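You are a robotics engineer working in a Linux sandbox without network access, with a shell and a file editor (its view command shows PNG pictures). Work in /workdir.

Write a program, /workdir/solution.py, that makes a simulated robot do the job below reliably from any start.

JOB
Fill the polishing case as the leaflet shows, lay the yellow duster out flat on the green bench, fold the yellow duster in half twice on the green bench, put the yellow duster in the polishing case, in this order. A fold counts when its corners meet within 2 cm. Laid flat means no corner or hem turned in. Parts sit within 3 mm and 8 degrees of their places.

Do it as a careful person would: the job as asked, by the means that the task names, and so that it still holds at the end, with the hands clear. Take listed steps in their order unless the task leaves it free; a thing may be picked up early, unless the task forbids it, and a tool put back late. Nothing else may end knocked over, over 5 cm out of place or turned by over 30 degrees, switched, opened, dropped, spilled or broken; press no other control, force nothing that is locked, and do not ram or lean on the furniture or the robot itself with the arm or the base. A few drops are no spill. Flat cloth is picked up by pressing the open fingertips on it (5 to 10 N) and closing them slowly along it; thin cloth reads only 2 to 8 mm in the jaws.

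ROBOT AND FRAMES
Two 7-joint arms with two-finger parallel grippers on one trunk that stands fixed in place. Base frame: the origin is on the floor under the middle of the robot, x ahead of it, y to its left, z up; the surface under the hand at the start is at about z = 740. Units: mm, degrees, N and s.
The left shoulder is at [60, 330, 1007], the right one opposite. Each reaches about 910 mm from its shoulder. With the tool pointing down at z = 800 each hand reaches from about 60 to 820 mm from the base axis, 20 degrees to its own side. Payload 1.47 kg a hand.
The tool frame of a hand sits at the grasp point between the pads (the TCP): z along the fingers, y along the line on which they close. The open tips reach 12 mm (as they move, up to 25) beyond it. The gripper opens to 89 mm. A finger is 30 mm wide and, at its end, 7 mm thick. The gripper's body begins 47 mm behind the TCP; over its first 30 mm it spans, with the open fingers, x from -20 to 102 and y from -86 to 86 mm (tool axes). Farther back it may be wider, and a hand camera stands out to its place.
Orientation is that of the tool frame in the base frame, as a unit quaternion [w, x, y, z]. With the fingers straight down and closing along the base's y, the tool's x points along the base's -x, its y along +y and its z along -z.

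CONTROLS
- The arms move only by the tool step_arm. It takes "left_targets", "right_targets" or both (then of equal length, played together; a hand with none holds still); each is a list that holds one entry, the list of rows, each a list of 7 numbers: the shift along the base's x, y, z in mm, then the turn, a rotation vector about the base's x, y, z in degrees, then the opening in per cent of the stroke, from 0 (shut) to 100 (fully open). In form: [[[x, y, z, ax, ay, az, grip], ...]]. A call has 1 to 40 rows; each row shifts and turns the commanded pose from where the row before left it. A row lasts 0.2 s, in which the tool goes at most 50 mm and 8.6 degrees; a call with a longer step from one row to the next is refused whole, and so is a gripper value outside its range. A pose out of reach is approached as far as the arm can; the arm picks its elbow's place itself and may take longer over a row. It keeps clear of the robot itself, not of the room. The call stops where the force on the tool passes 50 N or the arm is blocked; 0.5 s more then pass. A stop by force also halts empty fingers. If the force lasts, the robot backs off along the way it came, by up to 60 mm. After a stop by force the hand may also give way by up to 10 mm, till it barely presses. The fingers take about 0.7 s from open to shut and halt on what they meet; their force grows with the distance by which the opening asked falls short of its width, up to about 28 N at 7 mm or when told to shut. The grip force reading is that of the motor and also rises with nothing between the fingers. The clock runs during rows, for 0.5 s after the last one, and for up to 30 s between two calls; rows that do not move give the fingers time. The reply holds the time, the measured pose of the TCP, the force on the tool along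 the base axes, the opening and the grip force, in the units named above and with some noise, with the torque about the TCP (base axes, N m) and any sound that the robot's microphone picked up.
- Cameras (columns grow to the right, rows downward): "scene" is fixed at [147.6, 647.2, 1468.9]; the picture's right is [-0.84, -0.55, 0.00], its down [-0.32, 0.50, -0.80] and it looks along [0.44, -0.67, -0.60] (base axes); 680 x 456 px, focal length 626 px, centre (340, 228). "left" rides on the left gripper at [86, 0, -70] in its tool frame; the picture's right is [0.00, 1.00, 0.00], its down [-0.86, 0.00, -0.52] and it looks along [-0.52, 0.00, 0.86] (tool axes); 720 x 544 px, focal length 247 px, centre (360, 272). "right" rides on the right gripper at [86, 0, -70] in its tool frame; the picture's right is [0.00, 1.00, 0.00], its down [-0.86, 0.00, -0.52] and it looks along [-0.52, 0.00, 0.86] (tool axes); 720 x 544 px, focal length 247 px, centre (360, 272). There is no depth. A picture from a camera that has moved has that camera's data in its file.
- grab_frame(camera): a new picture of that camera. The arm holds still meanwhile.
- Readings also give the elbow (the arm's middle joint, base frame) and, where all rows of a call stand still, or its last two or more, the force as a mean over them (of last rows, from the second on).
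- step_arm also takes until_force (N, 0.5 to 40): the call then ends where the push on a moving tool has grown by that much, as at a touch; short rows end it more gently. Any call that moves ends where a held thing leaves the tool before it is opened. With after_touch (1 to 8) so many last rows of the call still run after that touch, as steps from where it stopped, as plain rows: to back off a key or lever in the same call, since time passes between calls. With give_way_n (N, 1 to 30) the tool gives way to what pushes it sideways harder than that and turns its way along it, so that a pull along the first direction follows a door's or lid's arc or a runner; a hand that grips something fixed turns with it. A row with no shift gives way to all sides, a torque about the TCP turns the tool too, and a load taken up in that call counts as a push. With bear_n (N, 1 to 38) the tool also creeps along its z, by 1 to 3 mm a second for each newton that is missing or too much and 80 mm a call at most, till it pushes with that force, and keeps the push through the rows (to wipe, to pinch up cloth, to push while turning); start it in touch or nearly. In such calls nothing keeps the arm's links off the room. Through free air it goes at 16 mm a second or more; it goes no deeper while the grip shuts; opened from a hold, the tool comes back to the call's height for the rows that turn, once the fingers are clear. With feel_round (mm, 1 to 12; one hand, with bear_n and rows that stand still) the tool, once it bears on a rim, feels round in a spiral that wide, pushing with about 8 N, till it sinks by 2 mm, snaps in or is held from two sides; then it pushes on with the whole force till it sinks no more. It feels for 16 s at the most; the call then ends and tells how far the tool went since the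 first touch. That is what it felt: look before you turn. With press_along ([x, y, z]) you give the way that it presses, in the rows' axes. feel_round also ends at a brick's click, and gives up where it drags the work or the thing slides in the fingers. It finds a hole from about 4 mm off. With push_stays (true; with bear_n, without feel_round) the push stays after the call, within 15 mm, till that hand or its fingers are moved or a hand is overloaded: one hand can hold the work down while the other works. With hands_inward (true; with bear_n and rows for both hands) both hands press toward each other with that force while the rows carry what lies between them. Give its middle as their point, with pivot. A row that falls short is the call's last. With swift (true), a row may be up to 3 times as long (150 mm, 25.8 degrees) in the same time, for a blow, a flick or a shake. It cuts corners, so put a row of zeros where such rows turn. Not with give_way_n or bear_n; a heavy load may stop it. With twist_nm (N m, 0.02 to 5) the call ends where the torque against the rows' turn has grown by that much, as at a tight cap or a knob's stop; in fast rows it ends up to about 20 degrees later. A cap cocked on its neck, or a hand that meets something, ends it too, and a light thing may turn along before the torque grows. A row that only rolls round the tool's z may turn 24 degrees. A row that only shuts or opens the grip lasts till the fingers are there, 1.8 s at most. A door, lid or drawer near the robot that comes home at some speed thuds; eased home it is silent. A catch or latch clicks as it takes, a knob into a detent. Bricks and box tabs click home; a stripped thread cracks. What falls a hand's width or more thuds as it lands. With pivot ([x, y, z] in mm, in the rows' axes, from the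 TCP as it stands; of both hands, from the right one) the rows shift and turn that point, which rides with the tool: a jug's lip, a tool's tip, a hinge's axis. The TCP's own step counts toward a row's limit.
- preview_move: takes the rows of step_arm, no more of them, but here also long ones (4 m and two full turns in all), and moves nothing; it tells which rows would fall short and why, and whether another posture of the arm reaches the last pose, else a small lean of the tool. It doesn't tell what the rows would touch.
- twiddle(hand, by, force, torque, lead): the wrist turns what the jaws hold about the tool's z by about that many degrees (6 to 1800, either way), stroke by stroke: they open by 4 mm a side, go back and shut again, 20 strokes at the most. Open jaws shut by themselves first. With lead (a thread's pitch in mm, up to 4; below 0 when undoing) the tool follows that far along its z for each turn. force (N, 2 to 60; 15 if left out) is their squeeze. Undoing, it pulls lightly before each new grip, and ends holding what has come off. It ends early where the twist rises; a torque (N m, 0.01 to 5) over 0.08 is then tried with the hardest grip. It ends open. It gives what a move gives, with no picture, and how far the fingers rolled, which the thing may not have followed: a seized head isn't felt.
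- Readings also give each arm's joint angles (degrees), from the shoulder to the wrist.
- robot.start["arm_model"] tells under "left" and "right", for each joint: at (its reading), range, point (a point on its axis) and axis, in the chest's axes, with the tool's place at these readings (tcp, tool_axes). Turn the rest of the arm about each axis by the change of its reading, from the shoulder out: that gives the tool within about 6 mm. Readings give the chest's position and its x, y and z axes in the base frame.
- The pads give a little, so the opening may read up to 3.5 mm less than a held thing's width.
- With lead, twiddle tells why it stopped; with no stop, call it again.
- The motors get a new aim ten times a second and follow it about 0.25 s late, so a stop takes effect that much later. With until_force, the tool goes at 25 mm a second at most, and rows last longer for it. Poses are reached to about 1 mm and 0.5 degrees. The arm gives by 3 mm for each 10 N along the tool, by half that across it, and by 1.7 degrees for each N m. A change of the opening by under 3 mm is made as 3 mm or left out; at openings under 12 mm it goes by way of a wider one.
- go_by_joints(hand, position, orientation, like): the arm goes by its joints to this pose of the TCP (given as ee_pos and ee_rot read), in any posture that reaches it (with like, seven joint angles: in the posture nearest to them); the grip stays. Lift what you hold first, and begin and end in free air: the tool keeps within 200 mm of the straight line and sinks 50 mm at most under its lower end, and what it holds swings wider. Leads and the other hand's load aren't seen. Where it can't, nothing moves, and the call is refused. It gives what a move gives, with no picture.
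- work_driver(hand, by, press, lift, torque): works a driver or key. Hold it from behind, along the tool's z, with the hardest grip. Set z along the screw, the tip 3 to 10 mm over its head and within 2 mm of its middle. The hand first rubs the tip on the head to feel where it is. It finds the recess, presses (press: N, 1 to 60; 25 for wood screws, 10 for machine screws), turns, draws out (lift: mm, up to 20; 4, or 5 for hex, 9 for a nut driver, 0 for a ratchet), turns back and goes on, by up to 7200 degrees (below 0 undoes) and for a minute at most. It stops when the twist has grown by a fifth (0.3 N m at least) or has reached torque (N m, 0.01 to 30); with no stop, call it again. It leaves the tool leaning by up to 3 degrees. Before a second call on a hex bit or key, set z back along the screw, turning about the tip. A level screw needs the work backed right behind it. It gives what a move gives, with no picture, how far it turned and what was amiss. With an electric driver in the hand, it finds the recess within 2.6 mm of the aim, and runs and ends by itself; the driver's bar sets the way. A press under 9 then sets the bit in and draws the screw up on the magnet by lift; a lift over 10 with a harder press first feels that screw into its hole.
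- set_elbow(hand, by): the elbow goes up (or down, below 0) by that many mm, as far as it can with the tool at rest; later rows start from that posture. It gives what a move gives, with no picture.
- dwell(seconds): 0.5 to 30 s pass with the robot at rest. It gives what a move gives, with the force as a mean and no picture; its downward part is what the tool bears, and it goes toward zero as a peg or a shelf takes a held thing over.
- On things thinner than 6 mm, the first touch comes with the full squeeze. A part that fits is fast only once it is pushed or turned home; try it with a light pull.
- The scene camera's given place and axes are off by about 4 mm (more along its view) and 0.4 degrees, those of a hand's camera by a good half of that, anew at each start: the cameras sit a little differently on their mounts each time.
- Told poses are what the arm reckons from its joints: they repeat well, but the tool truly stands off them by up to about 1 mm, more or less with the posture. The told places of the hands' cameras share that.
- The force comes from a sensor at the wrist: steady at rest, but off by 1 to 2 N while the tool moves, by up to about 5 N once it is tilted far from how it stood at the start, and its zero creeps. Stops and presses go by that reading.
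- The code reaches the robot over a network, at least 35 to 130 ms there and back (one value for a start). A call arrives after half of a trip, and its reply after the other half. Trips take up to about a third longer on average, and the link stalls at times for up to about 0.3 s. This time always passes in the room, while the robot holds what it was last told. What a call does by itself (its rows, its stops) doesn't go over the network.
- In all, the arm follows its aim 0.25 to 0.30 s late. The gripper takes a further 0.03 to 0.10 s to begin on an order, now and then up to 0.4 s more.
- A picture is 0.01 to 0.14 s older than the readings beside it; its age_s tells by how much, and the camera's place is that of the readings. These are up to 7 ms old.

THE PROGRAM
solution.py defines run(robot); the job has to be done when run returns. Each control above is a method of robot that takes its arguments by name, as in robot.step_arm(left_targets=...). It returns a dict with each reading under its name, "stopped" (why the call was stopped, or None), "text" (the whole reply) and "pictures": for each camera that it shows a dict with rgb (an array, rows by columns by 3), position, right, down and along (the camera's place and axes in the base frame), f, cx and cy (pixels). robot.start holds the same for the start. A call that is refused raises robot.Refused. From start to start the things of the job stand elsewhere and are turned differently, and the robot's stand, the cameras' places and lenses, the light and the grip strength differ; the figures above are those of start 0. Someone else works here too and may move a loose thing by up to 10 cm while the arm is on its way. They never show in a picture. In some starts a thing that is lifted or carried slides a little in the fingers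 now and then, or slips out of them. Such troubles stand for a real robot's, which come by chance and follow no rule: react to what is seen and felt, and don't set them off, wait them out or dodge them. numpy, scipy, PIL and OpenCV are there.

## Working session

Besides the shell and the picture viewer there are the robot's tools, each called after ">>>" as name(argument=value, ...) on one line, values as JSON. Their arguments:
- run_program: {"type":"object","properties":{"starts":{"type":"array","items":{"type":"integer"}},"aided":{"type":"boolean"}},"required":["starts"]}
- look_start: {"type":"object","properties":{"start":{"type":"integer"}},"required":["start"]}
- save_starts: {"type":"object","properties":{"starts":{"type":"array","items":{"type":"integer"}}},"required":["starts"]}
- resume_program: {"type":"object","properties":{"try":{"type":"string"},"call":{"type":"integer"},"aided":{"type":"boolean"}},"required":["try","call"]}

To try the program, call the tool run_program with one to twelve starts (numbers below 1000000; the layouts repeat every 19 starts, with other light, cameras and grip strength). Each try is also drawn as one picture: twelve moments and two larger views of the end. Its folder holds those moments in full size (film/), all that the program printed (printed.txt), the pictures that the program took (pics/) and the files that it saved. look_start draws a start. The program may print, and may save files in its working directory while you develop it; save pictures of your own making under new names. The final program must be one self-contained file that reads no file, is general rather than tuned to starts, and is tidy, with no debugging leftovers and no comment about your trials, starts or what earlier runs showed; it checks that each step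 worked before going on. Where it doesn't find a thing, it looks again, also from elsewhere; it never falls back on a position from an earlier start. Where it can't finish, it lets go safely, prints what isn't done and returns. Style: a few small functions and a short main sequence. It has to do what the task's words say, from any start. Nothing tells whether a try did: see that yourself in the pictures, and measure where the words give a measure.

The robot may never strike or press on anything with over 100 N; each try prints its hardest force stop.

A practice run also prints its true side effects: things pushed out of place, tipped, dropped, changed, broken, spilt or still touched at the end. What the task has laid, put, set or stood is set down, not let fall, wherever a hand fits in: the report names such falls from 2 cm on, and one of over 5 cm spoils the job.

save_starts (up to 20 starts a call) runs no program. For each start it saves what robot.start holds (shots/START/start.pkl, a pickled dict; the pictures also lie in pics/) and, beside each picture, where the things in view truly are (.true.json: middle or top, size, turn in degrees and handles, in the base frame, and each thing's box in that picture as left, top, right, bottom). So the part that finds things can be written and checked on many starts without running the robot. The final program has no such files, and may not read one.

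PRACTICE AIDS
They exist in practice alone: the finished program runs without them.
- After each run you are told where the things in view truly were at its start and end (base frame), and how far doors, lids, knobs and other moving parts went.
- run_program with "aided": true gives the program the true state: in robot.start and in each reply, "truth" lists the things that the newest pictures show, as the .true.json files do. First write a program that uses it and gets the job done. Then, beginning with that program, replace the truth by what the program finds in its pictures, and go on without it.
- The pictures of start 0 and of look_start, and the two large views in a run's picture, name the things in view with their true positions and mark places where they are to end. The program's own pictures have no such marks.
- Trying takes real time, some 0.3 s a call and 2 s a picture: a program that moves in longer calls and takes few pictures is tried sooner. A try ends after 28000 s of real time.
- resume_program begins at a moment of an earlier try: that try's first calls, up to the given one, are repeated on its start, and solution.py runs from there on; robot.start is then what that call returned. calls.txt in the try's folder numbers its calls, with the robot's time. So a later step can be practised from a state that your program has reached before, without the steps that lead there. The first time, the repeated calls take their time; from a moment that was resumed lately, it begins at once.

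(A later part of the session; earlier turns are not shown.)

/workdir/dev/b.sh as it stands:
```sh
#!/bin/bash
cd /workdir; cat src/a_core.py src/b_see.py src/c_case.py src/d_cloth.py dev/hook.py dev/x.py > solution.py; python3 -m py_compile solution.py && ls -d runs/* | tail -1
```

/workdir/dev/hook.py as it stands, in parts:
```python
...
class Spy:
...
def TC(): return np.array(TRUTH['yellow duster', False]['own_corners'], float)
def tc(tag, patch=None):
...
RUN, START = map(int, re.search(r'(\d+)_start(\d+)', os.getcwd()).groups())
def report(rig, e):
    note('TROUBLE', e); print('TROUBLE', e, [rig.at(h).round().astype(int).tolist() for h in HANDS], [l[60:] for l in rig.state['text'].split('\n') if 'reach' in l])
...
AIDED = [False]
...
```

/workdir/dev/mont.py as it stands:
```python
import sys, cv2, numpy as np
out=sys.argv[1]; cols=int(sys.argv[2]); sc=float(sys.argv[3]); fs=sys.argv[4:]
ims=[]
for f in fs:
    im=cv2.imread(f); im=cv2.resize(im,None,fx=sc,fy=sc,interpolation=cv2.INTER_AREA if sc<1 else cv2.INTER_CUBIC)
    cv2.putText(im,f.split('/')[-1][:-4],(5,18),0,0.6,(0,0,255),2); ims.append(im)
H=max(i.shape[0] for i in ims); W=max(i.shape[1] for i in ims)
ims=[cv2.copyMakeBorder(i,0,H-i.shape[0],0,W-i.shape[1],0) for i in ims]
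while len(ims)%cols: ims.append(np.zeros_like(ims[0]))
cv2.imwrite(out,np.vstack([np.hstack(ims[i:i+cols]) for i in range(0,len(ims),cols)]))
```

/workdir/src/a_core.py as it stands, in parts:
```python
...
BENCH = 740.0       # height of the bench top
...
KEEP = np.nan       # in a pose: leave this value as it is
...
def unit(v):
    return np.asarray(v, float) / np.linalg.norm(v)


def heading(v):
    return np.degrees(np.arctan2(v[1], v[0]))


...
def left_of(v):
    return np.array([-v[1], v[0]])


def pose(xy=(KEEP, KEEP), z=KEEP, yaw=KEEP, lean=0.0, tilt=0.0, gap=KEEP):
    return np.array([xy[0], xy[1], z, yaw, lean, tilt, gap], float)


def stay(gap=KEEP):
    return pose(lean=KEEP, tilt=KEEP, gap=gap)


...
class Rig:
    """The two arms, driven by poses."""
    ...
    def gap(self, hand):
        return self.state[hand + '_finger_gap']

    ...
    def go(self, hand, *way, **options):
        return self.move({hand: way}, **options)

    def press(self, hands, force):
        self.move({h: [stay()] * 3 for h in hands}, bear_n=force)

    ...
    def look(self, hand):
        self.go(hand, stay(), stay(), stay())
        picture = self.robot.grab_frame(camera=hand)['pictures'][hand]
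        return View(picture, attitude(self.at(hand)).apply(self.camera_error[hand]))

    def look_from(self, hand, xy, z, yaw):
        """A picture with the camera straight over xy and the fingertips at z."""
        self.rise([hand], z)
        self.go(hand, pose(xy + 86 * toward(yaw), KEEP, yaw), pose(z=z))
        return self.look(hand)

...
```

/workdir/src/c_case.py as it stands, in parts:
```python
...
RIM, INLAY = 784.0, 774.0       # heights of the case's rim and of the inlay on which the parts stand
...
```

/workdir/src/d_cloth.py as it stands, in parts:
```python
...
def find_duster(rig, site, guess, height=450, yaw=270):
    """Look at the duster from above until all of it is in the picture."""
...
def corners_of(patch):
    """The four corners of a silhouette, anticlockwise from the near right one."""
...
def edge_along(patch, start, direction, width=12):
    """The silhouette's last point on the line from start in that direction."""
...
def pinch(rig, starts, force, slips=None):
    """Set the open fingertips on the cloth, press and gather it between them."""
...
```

View /workdir/dev/a.png

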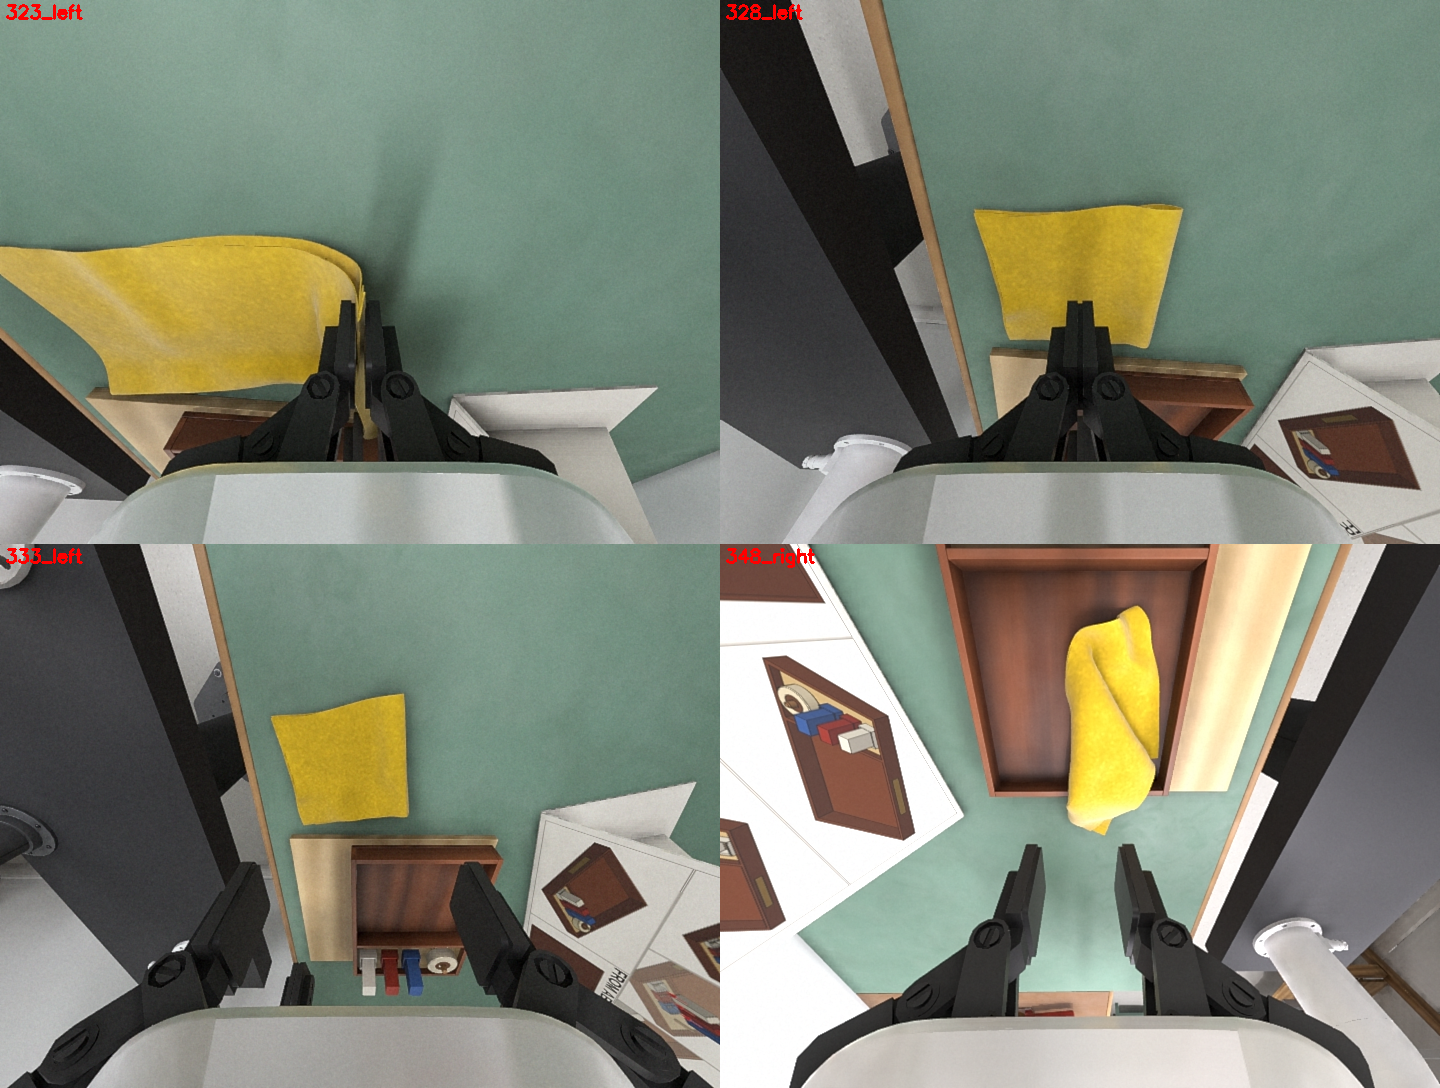

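```bash
cd /workdir; grep -E "calibrated|site|measure" runs/084_start37/notes.txt | tail -4; grep -E "calibrated|site" runs/084_start37/notes.txt
cat > dev/x.py <<'EOF'
class FakeCase(Case):
    def __init__(s, x, y): s.pose = pose((x, y), RIM, 180); s.front = x - 229
class FakeSite:
    def __init__(s, case):
        s.front, s.free_from = case.front, case.pose[1] + 165
        x = min(case.front + 40, 375)
        s.corner = np.array([x, max(s.free_from + 30, -60)]); s.strip = np.array([x + 160, max(s.free_from + 65, -25) + 75])
LAY = {0:(534,-265),2:(534,-265),8:(534,-265),10:(534,-265),1:(584,-365),3:(484,-215),6:(484,-215),14:(484,-215),17:(484,-215),4:(584,-215),5:(484,-165),18:(484,-165),7:(584,-315),9:(584,-265),13:(584,-265),11:(534,-315),15:(534,-315),12:(534,-165),16:(434,-265)}
def transfer(rig, case, patch, k=2, lane=75, G=48, force=9, margin=15, mode='lay'):
    c = corners_of(patch)
    along = unit(c[(k + 1) % 4] - c[k]); inward = left_of(along)
    edge = edge_along(patch, c[k] + along * lane, -inward)
    far = edge_along(patch, edge, inward)
    free = np.linalg.norm(far - edge) - margin - G
    aside = (edge - patch.mean(0)) @ along
    s = 1 if mode == 'lay' else -1          # final inward is s * case y
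    yaw = heading(along) + (0 if mode == 'lay' else 180)
    start = pose(edge + inward * (margin + G / 2), BENCH, yaw, gap=G)
    rig.go('right', pose(start, 880, start[3], gap=G))
    pinch(rig, {'right': start}, force)
    g0 = rig.gap('right')
    def at(d, z, gap=KEEP): return pose(case.at(-s * aside, -48 + s * d), z, case.pose[3], gap=gap)
    L = free + G / 2
    if mode == 'lay':
        rig.go('right', pose(start[:2] + inward * 20, 790), pose(start[:2] + inward * 70, 850), pose(z=905), speed=12)
        print('gap', g0, rig.gap('right'), 'free', round(free)); rig.look('left'); tc('hang')
        end = 72 - free
        rig.go('right', at(60, 905), at(60, 758 + free + 5), at(30, 758 + free * 0.85), at(end + 15, 790), at(end, 768), speed=12)
    else:
        end = -72 + margin + G
        rig.go('right', pose(z=765), at(230, 765), at(150, 790), at(90, 815), speed=12)
        print('gap', g0, rig.gap('right'), 'free', round(free)); rig.look('left'); tc('hang')
        end = 72 - free
        rig.go('right', at(90, 815), speed=12)
    rig.press(['right'], 3)
    p = rig.at('right')
    rig.go('right', *[at(end - g / 2, KEEP, g) for g in np.linspace(12, G + 4, 6)], stay(), bear_n=3)
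    rig.go('right', pose(z=830), speed=12)
VAR = [dict(lane=75), dict(lane=115), dict(lane=75, margin=40, G=64)]
def run(robot):
    rig = Rig(Spy(robot)); AIDED[0] = 'truth' in robot.start
    case = FakeCase(*LAY[START % 19]); site = FakeSite(case); v = VAR[RUN - 85]; print(v)
    try:
        patch = find_duster(rig, site, site.strip - (70, 0), 300); tc('fold2')
        rig.go('left', pose(site.strip + (60, 330), 900, 270, 45))
        transfer(rig, case, patch, **v)
        rig.look_from('right', case.at(0, -20), 950, 90); tc('case')
    except Trouble as e: report(rig, e)
EOF
dev/b.sh
```

```text
measure 0.98 [485.6, -164.7, 784.5, 180.3, 0.0, 0.0] [0.8, 0.0, 0.5, 0.3, 0.0, 0.0]
measure 0.86 [486.0, -164.9, 785.1, 180.3, 0.0, 0.0] [0.4, -0.1, 1.1, 0.0, 0.0, 0.0]
measure 0.94 [485.0, -164.8, 785.0, 180.4, 0.0, 0.0] [-1.0, 0.1, 1.0, 0.1, 0.0, 0.0]
site -225.02 165.00
calibrated [484.5, -164.5, 786.4, 180.1, 0.0, 0.0] [486.4, -164.8, 786.3, 180.0, 0.0, 0.0] [0.2, -1.0, -2.4]
site -225.02 165.00
runs/084_start37
```

>>> resume_program(try="084_start37", call=291, aided=true)

```text
start 37: the program ran to its end; ended at 535 s after 19 calls; force stops 0; side effects: none; picture: runs/085_start37/film.png
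truly, at the start (base frame, mm): white compound bar middle [301.0, -63.0, 783.0], turned -104.0 degrees; red compound bar middle [336.0, -127.0, 783.0], turned 125.0 degrees; blue compound bar middle [324.0, -176.0, 783.0], turned -90.0 degrees; hard buffing wheel middle [276.0, -269.0, 758.0], turned -116.0 degrees; yellow duster middle [627.0, 425.0, 753.0], its own corners [[498.0, 382.0, 741.0], [710.0, 329.0, 741.0], [747.0, 481.0, 741.0], [553.0, 533.0, 741.0]], 40% lying open; green bench top [645.0, -92.0, 740.0], turned -90.0 degrees; polishing case top [484.0, -117.0, 758.0], turned -90.0 degrees; polishing case middle [484.0, -165.0, 779.0], turned -90.0 degrees; polishing board middle [442.0, -165.0, 746.0], turned -90.0 degrees; polishing leaflet middle [790.0, -144.0, 873.0], turned -76.0 degrees
truly, at the end (base frame, mm): white compound bar middle [410.0, -263.0, 805.0], turned -90.0 degrees; red compound bar middle [449.0, -263.0, 805.0], turned 90.0 degrees; blue compound bar middle [489.0, -263.0, 805.0], turned -91.0 degrees; hard buffing wheel middle [547.0, -262.0, 784.0], turned -111.0 degrees; yellow duster middle [494.0, -117.0, 769.0], its own corners [[453.0, -70.0, 758.0], [476.0, -60.0, 760.0], [424.0, -47.0, 760.0], [435.0, -50.0, 758.0]], 25% lying open; green bench top [645.0, -92.0, 740.0], turned -90.0 degrees; polishing case top [484.0, -117.0, 758.0], turned -90.0 degrees; polishing case middle [485.0, -165.0, 779.0], turned -90.0 degrees; polishing board middle [442.0, -165.0, 746.0], turned -90.0 degrees; red tape gun middle [644.0, 679.0, 769.0], turned 10.0 degrees; polishing leaflet middle [790.0, -144.0, 873.0], turned -76.0 degrees; brown carton right bottom flap middle [512.0, 895.0, 744.0], turned to -0.0 degrees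 (shut 90.0, open 0.0)
truly, parts that move: brown carton right bottom flap turns from 90 (shut) to 0 (open) degrees: -0 at the start, -0 to -0 on the way, -0 at the end
{'lane': 75}
fold2 spread 11 T1,T2,B2 - B1 [[-7, 9, 0], [-7, 7, 4], [-3, 5, 4]]
gap 8.8 2.8 free 91
hang spread 182 T1,T2,B2 - B1 [[-6, 7, 0], [-34, -74, 157], [-32, -72, 162]]
case spread 54 T1,T2,B2 - B1 [[-23, -10, -2], [-41, 10, -2], [-52, 13, 0]]
```

>>> resume_program(try="084_start37", call=291, aided=true)

```text
start 37: the program ran to its end; ended at 539 s after 19 calls; force stops 0; side effects: none; picture: runs/086_start37/film.png
truly, at the start (base frame, mm): white compound bar middle [301.0, -63.0, 783.0], turned -104.0 degrees; red compound bar middle [336.0, -127.0, 783.0], turned 125.0 degrees; blue compound bar middle [324.0, -176.0, 783.0], turned -90.0 degrees; hard buffing wheel middle [276.0, -269.0, 758.0], turned -116.0 degrees; yellow duster middle [627.0, 425.0, 753.0], its own corners [[498.0, 382.0, 741.0], [710.0, 329.0, 741.0], [747.0, 481.0, 741.0], [553.0, 533.0, 741.0]], 40% lying open; green bench top [645.0, -92.0, 740.0], turned -90.0 degrees; polishing case top [484.0, -117.0, 758.0], turned -90.0 degrees; polishing case middle [484.0, -165.0, 779.0], turned -90.0 degrees; polishing board middle [442.0, -165.0, 746.0], turned -90.0 degrees; polishing leaflet middle [790.0, -144.0, 873.0], turned -76.0 degrees
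truly, at the end (base frame, mm): white compound bar middle [410.0, -263.0, 805.0], turned -90.0 degrees; red compound bar middle [449.0, -263.0, 805.0], turned 90.0 degrees; blue compound bar middle [489.0, -263.0, 805.0], turned -91.0 degrees; hard buffing wheel middle [547.0, -262.0, 784.0], turned -111.0 degrees; yellow duster middle [461.0, -108.0, 771.0], its own corners [[400.0, -82.0, 815.0], [446.0, -17.0, 789.0], [415.0, -60.0, 772.0], [443.0, -80.0, 772.0]], 22% lying open; green bench top [645.0, -92.0, 740.0], turned -90.0 degrees; polishing case top [484.0, -117.0, 758.0], turned -90.0 degrees; polishing case middle [485.0, -165.0, 779.0], turned -90.0 degrees; polishing board middle [442.0, -165.0, 746.0], turned -90.0 degrees; red tape gun middle [644.0, 679.0, 769.0], turned 10.0 degrees; polishing leaflet middle [790.0, -144.0, 873.0], turned -76.0 degrees; brown carton right bottom flap middle [512.0, 895.0, 744.0], turned to -0.0 degrees (shut 90.0, open 0.0)
truly, parts that move: brown carton right bottom flap turns from 90 (shut) to 0 (open) degrees: -0 at the start, -0 to -0 on the way, -0 at the end
{'lane': 115}
fold2 spread 11 T1,T2,B2 - B1 [[-7, 9, 0], [-7, 7, 4], [-3, 5, 4]]
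gap 3.6 3.6 free 88
hang spread 175 T1,T2,B2 - B1 [[-8, 8, 0], [16, -79, 127], [13, -90, 144]]
case spread 84 T1,T2,B2 - B1 [[-46, -65, 26], [-3, -63, -17], [-31, -43, -17]]
```

>>> resume_program(try="084_start37", call=291, aided=true)

```text
start 37: the program ran to its end; ended at 539 s after 19 calls; force stops 0; side effects: none; picture: runs/087_start37/film.png
truly, at the start (base frame, mm): white compound bar middle [301.0, -63.0, 783.0], turned -104.0 degrees; red compound bar middle [336.0, -127.0, 783.0], turned 125.0 degrees; blue compound bar middle [324.0, -176.0, 783.0], turned -90.0 degrees; hard buffing wheel middle [276.0, -269.0, 758.0], turned -116.0 degrees; yellow duster middle [627.0, 425.0, 753.0], its own corners [[498.0, 382.0, 741.0], [710.0, 329.0, 741.0], [747.0, 481.0, 741.0], [553.0, 533.0, 741.0]], 40% lying open; green bench top [645.0, -92.0, 740.0], turned -90.0 degrees; polishing case top [484.0, -117.0, 758.0], turned -90.0 degrees; polishing case middle [484.0, -165.0, 779.0], turned -90.0 degrees; polishing board middle [442.0, -165.0, 746.0], turned -90.0 degrees; polishing leaflet middle [790.0, -144.0, 873.0], turned -76.0 degrees
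truly, at the end (base frame, mm): white compound bar middle [410.0, -263.0, 805.0], turned -90.0 degrees; red compound bar middle [449.0, -263.0, 805.0], turned 90.0 degrees; blue compound bar middle [489.0, -263.0, 805.0], turned -91.0 degrees; hard buffing wheel middle [547.0, -262.0, 784.0], turned -111.0 degrees; yellow duster middle [492.0, -134.0, 768.0], its own corners [[409.0, -175.0, 759.0], [533.0, -96.0, 759.0], [430.0, -35.0, 759.0], [421.0, -67.0, 759.0]], 25% lying open; green bench top [645.0, -92.0, 740.0], turned -90.0 degrees; polishing case top [484.0, -117.0, 758.0], turned -90.0 degrees; polishing case middle [485.0, -165.0, 779.0], turned -90.0 degrees; polishing board middle [442.0, -165.0, 746.0], turned -90.0 degrees; red tape gun middle [644.0, 679.0, 769.0], turned 10.0 degrees; polishing leaflet middle [790.0, -144.0, 873.0], turned -76.0 degrees; brown carton right bottom flap middle [512.0, 895.0, 744.0], turned to -0.0 degrees (shut 90.0, open 0.0)
truly, parts that move: brown carton right bottom flap turns from 90 (shut) to 0 (open) degrees: -0 at the start, -0 to -0 on the way, -0 at the end
{'lane': 75, 'margin': 40, 'G': 64}
fold2 spread 11 T1,T2,B2 - B1 [[-7, 9, 0], [-7, 7, 4], [-3, 5, 4]]
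gap 4.8 4.0 free 50
hang spread 172 T1,T2,B2 - B1 [[-116, -61, 112], [-116, -46, 117], [-106, -36, 129]]
case spread 147 T1,T2,B2 - B1 [[-124, -79, 0], [-112, 29, 0], [-103, 61, 0]]
```

```bash
cd /workdir; python3 dev/mont.py dev/a.png 2 0.8 $(for r in 085 086 087; do ls runs/${r}_start37/pics/*.png | tail -2; done)
```

```text
(no output)
```

View /workdir/dev/a.png

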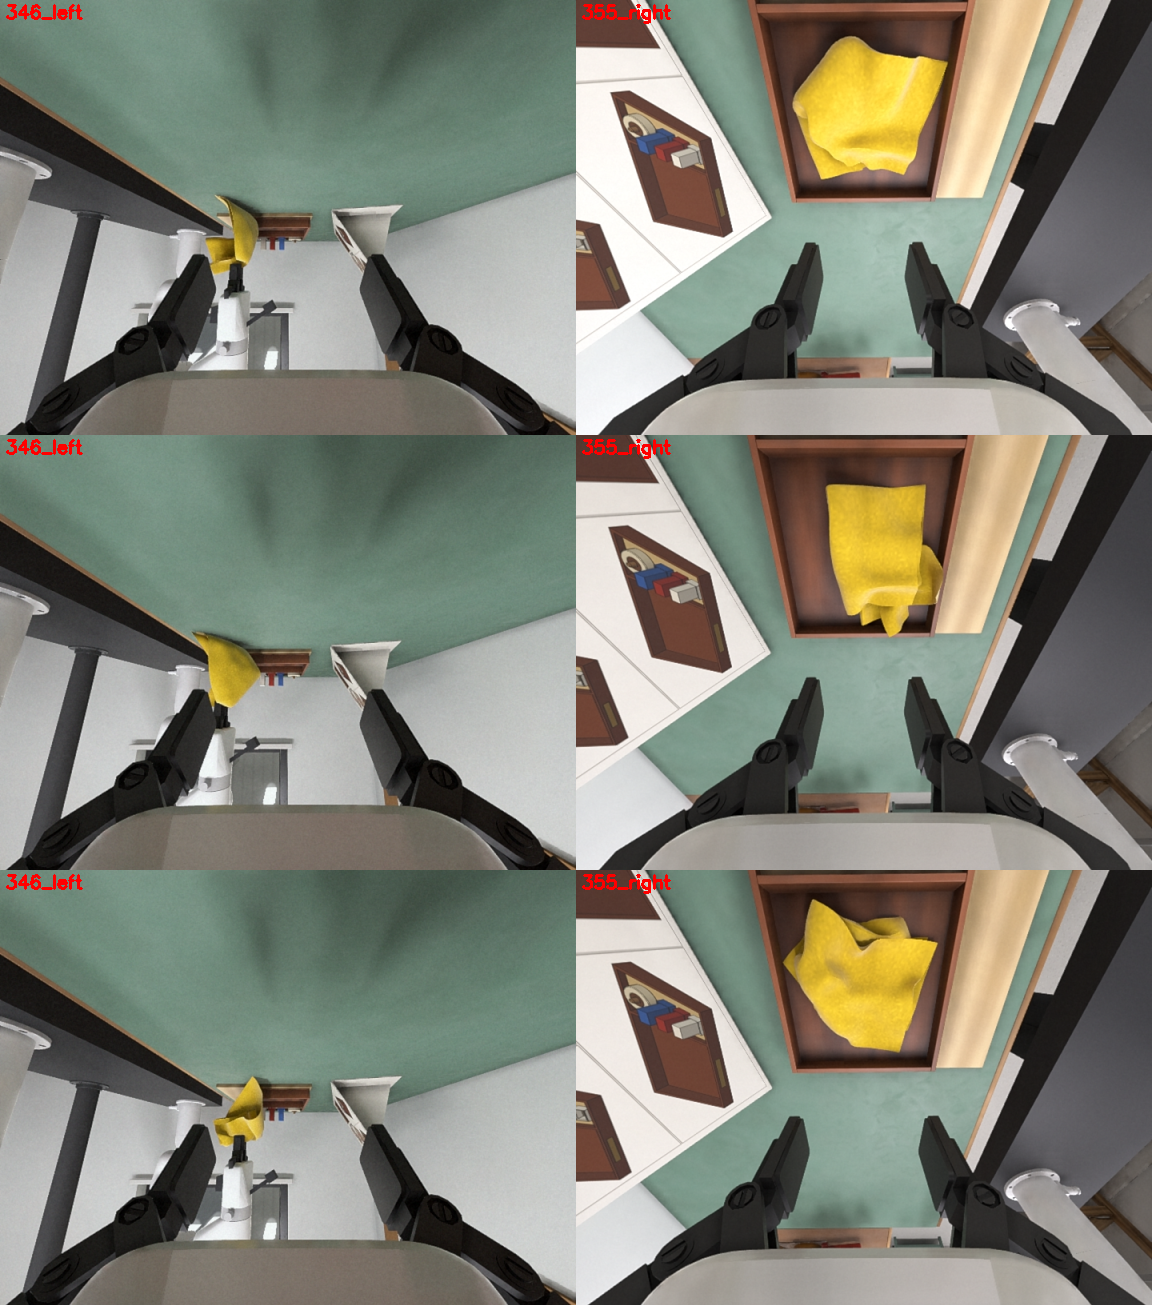

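```bash
cd /workdir; python3 - <<'EOF'
s=open('dev/x.py').read()
head=s[:s.index('def transfer')]
open('dev/fake.py','w').write(head)
body='''
def scoop(rig, patch, k=1, lane=75, G=56, force=11, drop=4.5, top=12, out=3, slip=1.0):
    c = corners_of(patch)
    along = unit(c[(k + 1) % 4] - c[k]); inward = left_of(along)
    edge = edge_along(patch, c[k] + along * lane, -inward, 15)
    s = 1 if k in (1, 2) else -1
    s = {0: -1, 1: -1, 2: -1, 3: 1}[k]
    yaw = heading(along * s)
    mid = edge + inward * (G / 2 - out)
    tilt = lambda g: s * min(top, np.degrees(drop / (g + 7)))
    rig.go('right', pose(mid, 880, yaw, gap=G), pose(mid, BENCH + 9, yaw, 0, tilt(G)))
    rig.press(['right'], force)
    z0 = rig.at('right')[2]
    rig.go('right', *[pose(mid + inward * slip * (G - g) / 2, KEEP, yaw, 0, tilt(g), g) for g in [*np.arange(G - 6, 15, -6), 0, 0, 0]], bear_n=force)
    g0, z1 = rig.gap('right'), rig.at('right')[2]
    p = rig.at('right')
    rig.go('right', pose(p[:2] + inward * 20, 790), pose(p[:2] + inward * 70, 850), pose(z=905), speed=12)
    rig.look('left')
    print('z %.1f %.1f gap' % (z0, z1), g0, rig.gap('right'), 'T1,B1,B2,T2 - tips', (TC() - rig.at('right')[:3]).round().astype(int).tolist())
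VAR = [dict(k=1), dict(k=3), dict(k=0), dict(k=2)]
def run(robot):
    rig = Rig(Spy(robot)); AIDED[0] = 'truth' in robot.start
    case = FakeCase(*LAY[START % 19]); site = FakeSite(case); v = VAR[RUN - 88]; print(v)
    try:
        patch = find_duster(rig, site, site.strip - (70, 0), 300); tc('fold2')
        rig.go('left', pose(site.strip + (-70, 230), 850, 270, 55))
        scoop(rig, patch, **v)
    except Trouble as e: report(rig, e)
'''
open('dev/x.py','w').write(head+body)
EOF
dev/b.sh
```

```text
runs/087_start37
```

>>> resume_program(try="084_start37", call=291, aided=true)

```text
start 37: the program ran to its end; ended at 516 s after 10 calls; force stops 0; side effects: lk duster is still touched; picture: runs/088_start37/film.png
truly, at the start (base frame, mm): white compound bar middle [301.0, -63.0, 783.0], turned -104.0 degrees; red compound bar middle [336.0, -127.0, 783.0], turned 125.0 degrees; blue compound bar middle [324.0, -176.0, 783.0], turned -90.0 degrees; hard buffing wheel middle [276.0, -269.0, 758.0], turned -116.0 degrees; yellow duster middle [627.0, 425.0, 753.0], its own corners [[498.0, 382.0, 741.0], [710.0, 329.0, 741.0], [747.0, 481.0, 741.0], [553.0, 533.0, 741.0]], 40% lying open; green bench top [645.0, -92.0, 740.0], turned -90.0 degrees; polishing case top [484.0, -117.0, 758.0], turned -90.0 degrees; polishing case middle [484.0, -165.0, 779.0], turned -90.0 degrees; polishing board middle [442.0, -165.0, 746.0], turned -90.0 degrees; polishing leaflet middle [790.0, -144.0, 873.0], turned -76.0 degrees
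truly, at the end (base frame, mm): white compound bar middle [410.0, -263.0, 805.0], turned -90.0 degrees; red compound bar middle [449.0, -263.0, 805.0], turned 90.0 degrees; blue compound bar middle [489.0, -263.0, 805.0], turned -91.0 degrees; hard buffing wheel middle [547.0, -262.0, 784.0], turned -111.0 degrees; yellow duster middle [324.0, 83.0, 823.0], its own corners [[286.0, 113.0, 741.0], [351.0, 140.0, 756.0], [322.0, 169.0, 797.0], [287.0, 105.0, 742.0]], 14% lying open; green bench top [645.0, -92.0, 740.0], turned -90.0 degrees; polishing case top [484.0, -117.0, 758.0], turned -90.0 degrees; polishing board middle [442.0, -165.0, 746.0], turned -90.0 degrees; polishing case middle [485.0, -165.0, 779.0], turned -90.0 degrees; red tape gun middle [644.0, 679.0, 769.0], turned 10.0 degrees
{'k': 1}
fold2 spread 11 T1,T2,B2 - B1 [[-7, 9, 0], [-7, 7, 4], [-3, 5, 4]]
z 738.4 743.3 gap 12.0 11.6 T1,B1,B2,T2 - tips [[-38, 31, -156], [26, 58, -141], [-2, 87, -100], [-37, 23, -155]]
```

>>> resume_program(try="084_start37", call=291, aided=true)

```text
start 37: the program ran to its end; ended at 516 s after 10 calls; force stops 0; side effects: lk duster is still touched; picture: runs/089_start37/film.png
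truly, at the start (base frame, mm): white compound bar middle [301.0, -63.0, 783.0], turned -104.0 degrees; red compound bar middle [336.0, -127.0, 783.0], turned 125.0 degrees; blue compound bar middle [324.0, -176.0, 783.0], turned -90.0 degrees; hard buffing wheel middle [276.0, -269.0, 758.0], turned -116.0 degrees; yellow duster middle [627.0, 425.0, 753.0], its own corners [[498.0, 382.0, 741.0], [710.0, 329.0, 741.0], [747.0, 481.0, 741.0], [553.0, 533.0, 741.0]], 40% lying open; green bench top [645.0, -92.0, 740.0], turned -90.0 degrees; polishing case top [484.0, -117.0, 758.0], turned -90.0 degrees; polishing case middle [484.0, -165.0, 779.0], turned -90.0 degrees; polishing board middle [442.0, -165.0, 746.0], turned -90.0 degrees; polishing leaflet middle [790.0, -144.0, 873.0], turned -76.0 degrees
truly, at the end (base frame, mm): white compound bar middle [410.0, -263.0, 805.0], turned -90.0 degrees; red compound bar middle [449.0, -263.0, 805.0], turned 90.0 degrees; blue compound bar middle [489.0, -263.0, 805.0], turned -91.0 degrees; hard buffing wheel middle [547.0, -262.0, 784.0], turned -111.0 degrees; yellow duster middle [413.0, 103.0, 806.0], its own corners [[315.0, 154.0, 742.0], [323.0, 148.0, 741.0], [396.0, 163.0, 915.0], [382.0, 157.0, 896.0]], 20% lying open; green bench top [645.0, -92.0, 740.0], turned -90.0 degrees; polishing case top [484.0, -117.0, 758.0], turned -90.0 degrees; polishing board middle [442.0, -165.0, 746.0], turned -90.0 degrees; polishing case middle [485.0, -165.0, 779.0], turned -90.0 degrees; red tape gun middle [644.0, 679.0, 769.0], turned 10.0 degrees; polishing leaflet middle [790.0, -144.0, 873.0], turned -76.0 degrees
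{'k': 3}
fold2 spread 11 T1,T2,B2 - B1 [[-7, 9, 0], [-7, 7, 4], [-3, 5, 4]]
z 739.7 742.9 gap 6.4 6.0 T1,B1,B2,T2 - tips [[-106, 56, -159], [-98, 50, -160], [-25, 65, 14], [-38, 59, -5]]
```

>>> resume_program(try="084_start37", call=291, aided=true)

```text
start 37: the program ran to its end; ended at 513 s after 10 calls; force stops 0; side effects: lk duster is still touched; picture: runs/090_start37/film.png
truly, at the start (base frame, mm): white compound bar middle [301.0, -63.0, 783.0], turned -104.0 degrees; red compound bar middle [336.0, -127.0, 783.0], turned 125.0 degrees; blue compound bar middle [324.0, -176.0, 783.0], turned -90.0 degrees; hard buffing wheel middle [276.0, -269.0, 758.0], turned -116.0 degrees; yellow duster middle [627.0, 425.0, 753.0], its own corners [[498.0, 382.0, 741.0], [710.0, 329.0, 741.0], [747.0, 481.0, 741.0], [553.0, 533.0, 741.0]], 40% lying open; green bench top [645.0, -92.0, 740.0], turned -90.0 degrees; polishing case top [484.0, -117.0, 758.0], turned -90.0 degrees; polishing case middle [484.0, -165.0, 779.0], turned -90.0 degrees; polishing board middle [442.0, -165.0, 746.0], turned -90.0 degrees; polishing leaflet middle [790.0, -144.0, 873.0], turned -76.0 degrees
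truly, at the end (base frame, mm): white compound bar middle [410.0, -263.0, 805.0], turned -90.0 degrees; red compound bar middle [449.0, -263.0, 805.0], turned 90.0 degrees; blue compound bar middle [489.0, -263.0, 805.0], turned -91.0 degrees; hard buffing wheel middle [547.0, -262.0, 784.0], turned -111.0 degrees; yellow duster middle [377.0, 137.0, 821.0], its own corners [[336.0, 171.0, 741.0], [345.0, 161.0, 741.0], [300.0, 116.0, 805.0], [305.0, 126.0, 767.0]], 15% lying open; green bench top [645.0, -92.0, 740.0], turned -90.0 degrees; polishing case top [484.0, -117.0, 758.0], turned -90.0 degrees; polishing board middle [442.0, -165.0, 746.0], turned -90.0 degrees; polishing case middle [485.0, -165.0, 779.0], turned -90.0 degrees; red tape gun middle [644.0, 679.0, 769.0], turned 10.0 degrees
{'k': 0}
fold2 spread 11 T1,T2,B2 - B1 [[-7, 9, 0], [-7, 7, 4], [-3, 5, 4]]
z 739.3 742.3 gap 3.2 2.0 T1,B1,B2,T2 - tips [[-34, 34, -161], [-25, 24, -161], [-69, -21, -97], [-65, -11, -135]]
```

```bash
cd /workdir; python3 - <<'EOF'
import cv2,glob,numpy as np
ims=[cv2.resize(cv2.imread(sorted(glob.glob(f'runs/{r:03d}_start37/pics/*.png'))[-1])[100:400,210:510],None,fx=1.4,fy=1.4)[::-1,::-1] for r in (88,89,90)]
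cv2.imwrite('dev/a.png',np.hstack(ims))
EOF
```

```text
(no output)
```

View /workdir/dev/a.png

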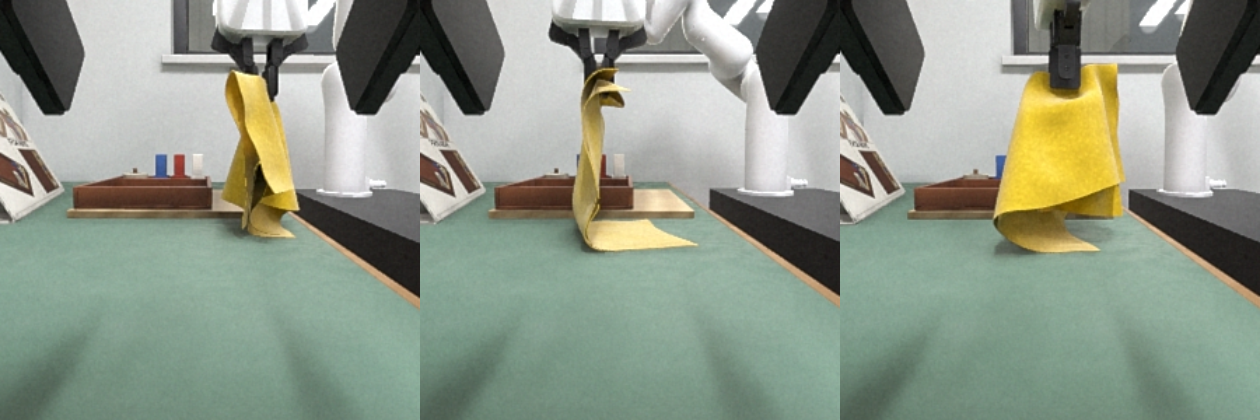

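```bash
cd /workdir; cat dev/fake.py > dev/x.py; cat >> dev/x.py <<'EOF'
def perp(rig, patch, k=1, lane=75, G=48, force=9, inset=12, lean=0):
    c = corners_of(patch)
    along = unit(c[(k + 1) % 4] - c[k]); inward = left_of(along)
    edge = edge_along(patch, c[k] + along * lane, -inward, 25)
    yaw = heading(inward)
    start = pose(edge + inward * inset, BENCH, yaw, gap=G)
    rig.go('right', pose(start, 880, start[3], gap=G))
    pinch(rig, {'right': start}, force)
    g0, z1 = rig.gap('right'), rig.at('right')[2]
    p = rig.at('right')
    rig.go('right', pose(p[:2] + inward * 20, 790), pose(p[:2] + inward * 70, 850, lean=lean / 2), pose(p[:2] + inward * 100, 915, lean=lean), speed=12)
    rig.look('left')
    print('z %.1f gap' % z1, g0, rig.gap('right'), 'T1,B1,B2,T2 - tips', (TC() - rig.at('right')[:3]).round().astype(int).tolist())
VAR = [dict(), dict(G=64, inset=8), dict(lane=38)]
def run(robot):
    rig = Rig(Spy(robot)); AIDED[0] = 'truth' in robot.start
    case = FakeCase(*LAY[START % 19]); site = FakeSite(case); v = VAR[RUN - 91]; print(v)
    try:
        patch = find_duster(rig, site, site.strip - (70, 0), 300); tc('fold2')
        rig.go('left', pose(site.strip + (-70, 230), 850, 270, 55))
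        perp(rig, patch, **v)
    except Trouble as e: report(rig, e)
EOF
cat > dev/side.py <<'EOF'
import cv2,glob,numpy as np,sys
ims=[cv2.resize(cv2.imread(sorted(glob.glob(f'runs/{int(r):03d}_start*/pics/*.png'))[-1])[100:400,210:510],None,fx=1.4,fy=1.4)[::-1,::-1] for r in sys.argv[1:]]
cv2.imwrite('dev/a.png',np.hstack(ims))
EOF
dev/b.sh
```

```text
runs/090_start37
```

>>> resume_program(try="084_start37", call=291, aided=true)

```text
start 37: the program ran to its end; ended at 515 s after 11 calls; force stops 0; side effects: lk duster is still touched; picture: runs/091_start37/film.png
truly, at the start (base frame, mm): white compound bar middle [301.0, -63.0, 783.0], turned -104.0 degrees; red compound bar middle [336.0, -127.0, 783.0], turned 125.0 degrees; blue compound bar middle [324.0, -176.0, 783.0], turned -90.0 degrees; hard buffing wheel middle [276.0, -269.0, 758.0], turned -116.0 degrees; yellow duster middle [627.0, 425.0, 753.0], its own corners [[498.0, 382.0, 741.0], [710.0, 329.0, 741.0], [747.0, 481.0, 741.0], [553.0, 533.0, 741.0]], 40% lying open; green bench top [645.0, -92.0, 740.0], turned -90.0 degrees; polishing case top [484.0, -117.0, 758.0], turned -90.0 degrees; polishing case middle [484.0, -165.0, 779.0], turned -90.0 degrees; polishing board middle [442.0, -165.0, 746.0], turned -90.0 degrees; polishing leaflet middle [790.0, -144.0, 873.0], turned -76.0 degrees
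truly, at the end (base frame, mm): white compound bar middle [410.0, -263.0, 805.0], turned -90.0 degrees; red compound bar middle [449.0, -263.0, 805.0], turned 90.0 degrees; blue compound bar middle [489.0, -263.0, 805.0], turned -91.0 degrees; hard buffing wheel middle [547.0, -262.0, 784.0], turned -111.0 degrees; yellow duster middle [304.0, 77.0, 873.0], its own corners [[252.0, 95.0, 795.0], [344.0, 96.0, 757.0], [253.0, 130.0, 876.0], [237.0, 98.0, 820.0]], 14% lying open; green bench top [645.0, -92.0, 740.0], turned -90.0 degrees; polishing case top [484.0, -117.0, 758.0], turned -90.0 degrees; polishing board middle [442.0, -165.0, 746.0], turned -90.0 degrees; polishing case middle [485.0, -165.0, 779.0], turned -90.0 degrees; red tape gun middle [644.0, 679.0, 769.0], turned 10.0 degrees
{}
fold2 spread 11 T1,T2,B2 - B1 [[-7, 9, 0], [-7, 7, 4], [-3, 5, 4]]
z 746.5 gap 8.8 4.0 T1,B1,B2,T2 - tips [[-84, 12, -114], [8, 13, -152], [-83, 47, -33], [-99, 15, -89]]
```

>>> resume_program(try="084_start37", call=291, aided=true)

```text
start 37: the program ran to its end; ended at 521 s after 11 calls; force stops 0; side effects: lk duster is still touched; picture: runs/092_start37/film.png
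truly, at the start (base frame, mm): white compound bar middle [301.0, -63.0, 783.0], turned -104.0 degrees; red compound bar middle [336.0, -127.0, 783.0], turned 125.0 degrees; blue compound bar middle [324.0, -176.0, 783.0], turned -90.0 degrees; hard buffing wheel middle [276.0, -269.0, 758.0], turned -116.0 degrees; yellow duster middle [627.0, 425.0, 753.0], its own corners [[498.0, 382.0, 741.0], [710.0, 329.0, 741.0], [747.0, 481.0, 741.0], [553.0, 533.0, 741.0]], 40% lying open; green bench top [645.0, -92.0, 740.0], turned -90.0 degrees; polishing case top [484.0, -117.0, 758.0], turned -90.0 degrees; polishing case middle [484.0, -165.0, 779.0], turned -90.0 degrees; polishing board middle [442.0, -165.0, 746.0], turned -90.0 degrees; polishing leaflet middle [790.0, -144.0, 873.0], turned -76.0 degrees
truly, at the end (base frame, mm): white compound bar middle [410.0, -263.0, 805.0], turned -90.0 degrees; red compound bar middle [449.0, -263.0, 805.0], turned 90.0 degrees; blue compound bar middle [489.0, -263.0, 805.0], turned -91.0 degrees; hard buffing wheel middle [547.0, -262.0, 784.0], turned -111.0 degrees; yellow duster middle [306.0, 78.0, 874.0], its own corners [[298.0, 120.0, 788.0], [299.0, 101.0, 771.0], [268.0, 112.0, 840.0], [269.0, 116.0, 825.0]], 14% lying open; green bench top [645.0, -92.0, 740.0], turned -90.0 degrees; polishing case top [484.0, -117.0, 758.0], turned -90.0 degrees; polishing board middle [442.0, -165.0, 746.0], turned -90.0 degrees; polishing case middle [485.0, -165.0, 779.0], turned -90.0 degrees; red tape gun middle [644.0, 679.0, 769.0], turned 10.0 degrees
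{'G': 64, 'inset': 8}
fold2 spread 11 T1,T2,B2 - B1 [[-7, 9, 0], [-7, 7, 4], [-3, 5, 4]]
z 744.8 gap 3.6 3.2 T1,B1,B2,T2 - tips [[-43, 36, -121], [-42, 18, -138], [-74, 28, -69], [-73, 32, -84]]
```

>>> resume_program(try="084_start37", call=291, aided=true)

```text
start 37: the program ran to its end; ended at 519 s after 11 calls; force stops 0; side effects: lk duster is still touched; picture: runs/093_start37/film.png
truly, at the start (base frame, mm): white compound bar middle [301.0, -63.0, 783.0], turned -104.0 degrees; red compound bar middle [336.0, -127.0, 783.0], turned 125.0 degrees; blue compound bar middle [324.0, -176.0, 783.0], turned -90.0 degrees; hard buffing wheel middle [276.0, -269.0, 758.0], turned -116.0 degrees; yellow duster middle [627.0, 425.0, 753.0], its own corners [[498.0, 382.0, 741.0], [710.0, 329.0, 741.0], [747.0, 481.0, 741.0], [553.0, 533.0, 741.0]], 40% lying open; green bench top [645.0, -92.0, 740.0], turned -90.0 degrees; polishing case top [484.0, -117.0, 758.0], turned -90.0 degrees; polishing case middle [484.0, -165.0, 779.0], turned -90.0 degrees; polishing board middle [442.0, -165.0, 746.0], turned -90.0 degrees; polishing leaflet middle [790.0, -144.0, 873.0], turned -76.0 degrees
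truly, at the end (base frame, mm): white compound bar middle [410.0, -263.0, 805.0], turned -90.0 degrees; red compound bar middle [449.0, -263.0, 805.0], turned 90.0 degrees; blue compound bar middle [489.0, -263.0, 805.0], turned -91.0 degrees; hard buffing wheel middle [547.0, -262.0, 784.0], turned -111.0 degrees; yellow duster middle [323.0, 55.0, 818.0], its own corners [[314.0, 139.0, 741.0], [336.0, 120.0, 741.0], [283.0, 70.0, 803.0], [285.0, 63.0, 741.0]], 15% lying open; green bench top [645.0, -92.0, 740.0], turned -90.0 degrees; polishing case top [484.0, -117.0, 758.0], turned -90.0 degrees; polishing board middle [442.0, -165.0, 746.0], turned -90.0 degrees; polishing case middle [485.0, -165.0, 779.0], turned -90.0 degrees; red tape gun middle [644.0, 679.0, 769.0], turned 10.0 degrees
{'lane': 38}
fold2 spread 11 T1,T2,B2 - B1 [[-7, 9, 0], [-7, 7, 4], [-3, 5, 4]]
z 743.8 gap 2.4 2.0 T1,B1,B2,T2 - tips [[-29, 93, -168], [-7, 74, -168], [-60, 24, -106], [-58, 17, -168]]
```

```bash
cd /workdir; python3 dev/side.py 91 92 93
```

```text
(no output)
```

View /workdir/dev/a.png

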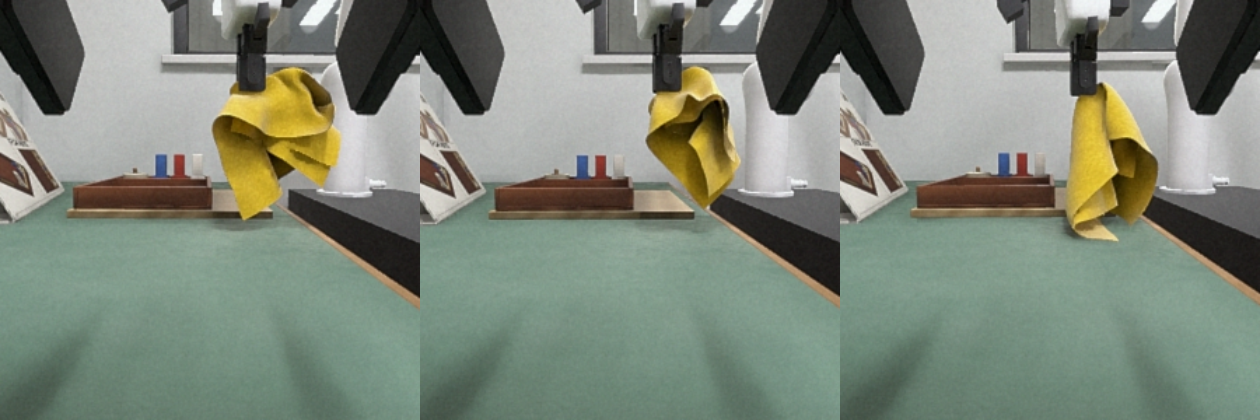

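```bash
cd /workdir; cat dev/fake.py > dev/x.py; cat >> dev/x.py <<'EOF'
def mid(rig, patch, k=1, G=88, force=10, shift=(0, 0), step=6):
    c = corners_of(patch)
    along = unit(c[(k + 1) % 4] - c[k]); inward = left_of(along)
    yaw = heading(along) + (180 if k == 0 else 0)
    start = pose(c.mean(0) + shift, BENCH, yaw, gap=G)
    rig.go('right', pose(start, 880, start[3], gap=G), pose(z=BENCH + 3))
    rig.press(['right'], force)
    z0 = rig.at('right')[2]
    rig.go('right', *[stay(g) for g in [*np.arange(G - step, 15, -step), 0, 0, 0]], bear_n=force)
    g0, z1 = rig.gap('right'), rig.at('right')[2]
    rig.go('right', pose(z=880), speed=12)
    rig.look('left')
    print('z %.1f %.1f gap' % (z0, z1), g0, rig.gap('right'), 'T1,B1,B2,T2 - tips', (TC() - rig.at('right')[:3]).round().astype(int).tolist())
VAR = [dict(), dict(force=20), dict(k=0, force=14)]
def run(robot):
    rig = Rig(Spy(robot)); AIDED[0] = 'truth' in robot.start
    case = FakeCase(*LAY[START % 19]); site = FakeSite(case); v = VAR[RUN - 94]; print(v)
    try:
        patch = find_duster(rig, site, site.strip - (70, 0), 300); tc('fold2')
        rig.go('left', pose(site.strip + (-70, 230), 850, 270, 55))
        mid(rig, patch, **v)
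    except Trouble as e: report(rig, e)
EOF
dev/b.sh
```

```text
runs/093_start37
```

>>> resume_program(try="084_start37", call=291, aided=true)

```text
start 37: the program ran to its end; ended at 515 s after 10 calls; force stops 0; side effects: lk duster is still touched; picture: runs/094_start37/film.png
truly, at the start (base frame, mm): white compound bar middle [301.0, -63.0, 783.0], turned -104.0 degrees; red compound bar middle [336.0, -127.0, 783.0], turned 125.0 degrees; blue compound bar middle [324.0, -176.0, 783.0], turned -90.0 degrees; hard buffing wheel middle [276.0, -269.0, 758.0], turned -116.0 degrees; yellow duster middle [627.0, 425.0, 753.0], its own corners [[498.0, 382.0, 741.0], [710.0, 329.0, 741.0], [747.0, 481.0, 741.0], [553.0, 533.0, 741.0]], 40% lying open; green bench top [645.0, -92.0, 740.0], turned -90.0 degrees; polishing case top [484.0, -117.0, 758.0], turned -90.0 degrees; polishing case middle [484.0, -165.0, 779.0], turned -90.0 degrees; polishing board middle [442.0, -165.0, 746.0], turned -90.0 degrees; polishing leaflet middle [790.0, -144.0, 873.0], turned -76.0 degrees
truly, at the end (base frame, mm): white compound bar middle [410.0, -263.0, 805.0], turned -90.0 degrees; red compound bar middle [449.0, -263.0, 805.0], turned 90.0 degrees; blue compound bar middle [489.0, -263.0, 805.0], turned -91.0 degrees; hard buffing wheel middle [547.0, -262.0, 784.0], turned -111.0 degrees; yellow duster middle [370.0, 99.0, 871.0], its own corners [[325.0, 152.0, 864.0], [348.0, 150.0, 813.0], [325.0, 114.0, 902.0], [307.0, 132.0, 889.0]], 13% lying open; green bench top [645.0, -92.0, 740.0], turned -90.0 degrees; polishing case top [484.0, -117.0, 758.0], turned -90.0 degrees; polishing board middle [442.0, -165.0, 746.0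], turned -90.0 degrees; polishing case middle [485.0, -165.0, 779.0], turned -90.0 degrees; red tape gun middle [644.0, 679.0, 769.0], turned 10.0 degrees
{}
fold2 spread 11 T1,T2,B2 - B1 [[-7, 9, 0], [-7, 7, 4], [-3, 5, 4]]
z 731.8 743.7 gap 4.8 4.8 T1,B1,B2,T2 - tips [[-48, 60, -10], [-25, 58, -61], [-48, 22, 28], [-66, 40, 15]]
```

>>> resume_program(try="084_start37", call=291, aided=true)

```text
start 37: the program ran to its end; ended at 557 s after 8 calls; force stops 0; side effects: lk duster is still touched; picture: runs/095_start37/film.png
truly, at the start (base frame, mm): white compound bar middle [301.0, -63.0, 783.0], turned -104.0 degrees; red compound bar middle [336.0, -127.0, 783.0], turned 125.0 degrees; blue compound bar middle [324.0, -176.0, 783.0], turned -90.0 degrees; hard buffing wheel middle [276.0, -269.0, 758.0], turned -116.0 degrees; yellow duster middle [627.0, 425.0, 753.0], its own corners [[498.0, 382.0, 741.0], [710.0, 329.0, 741.0], [747.0, 481.0, 741.0], [553.0, 533.0, 741.0]], 40% lying open; green bench top [645.0, -92.0, 740.0], turned -90.0 degrees; polishing case top [484.0, -117.0, 758.0], turned -90.0 degrees; polishing case middle [484.0, -165.0, 779.0], turned -90.0 degrees; polishing board middle [442.0, -165.0, 746.0], turned -90.0 degrees; polishing leaflet middle [790.0, -144.0, 873.0], turned -76.0 degrees
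truly, at the end (base frame, mm): white compound bar middle [410.0, -263.0, 805.0], turned -90.0 degrees; red compound bar middle [449.0, -263.0, 805.0], turned 90.0 degrees; blue compound bar middle [489.0, -263.0, 805.0], turned -91.0 degrees; hard buffing wheel middle [547.0, -262.0, 784.0], turned -111.0 degrees; yellow duster middle [375.0, 100.0, 752.0], its own corners [[315.0, 165.0, 742.0], [322.0, 160.0, 741.0], [320.0, 150.0, 747.0], [316.0, 160.0, 744.0]], 19% lying open; green bench top [645.0, -92.0, 740.0], turned -90.0 degrees; polishing case top [484.0, -117.0, 758.0], turned -90.0 degrees; polishing board middle [442.0, -165.0, 746.0], turned -90.0 degrees; polishing case middle [485.0, -165.0, 779.0], turned -90.0 degrees; red tape gun middle [644.0, 679.0, 769.0], turned 10.0 degrees
{'force': 20}
fold2 spread 11 T1,T2,B2 - B1 [[-7, 9, 0], [-7, 7, 4], [-3, 5, 4]]
TROUBLE the right hand did not get there: stopped in row 7 (right hand): the held thing left the tool; the commanded pose is now the measured one [[385, 370, 850, 270, 55, 0, 89], [372, 92, 767, 98, 0, 0, 0]] []
```

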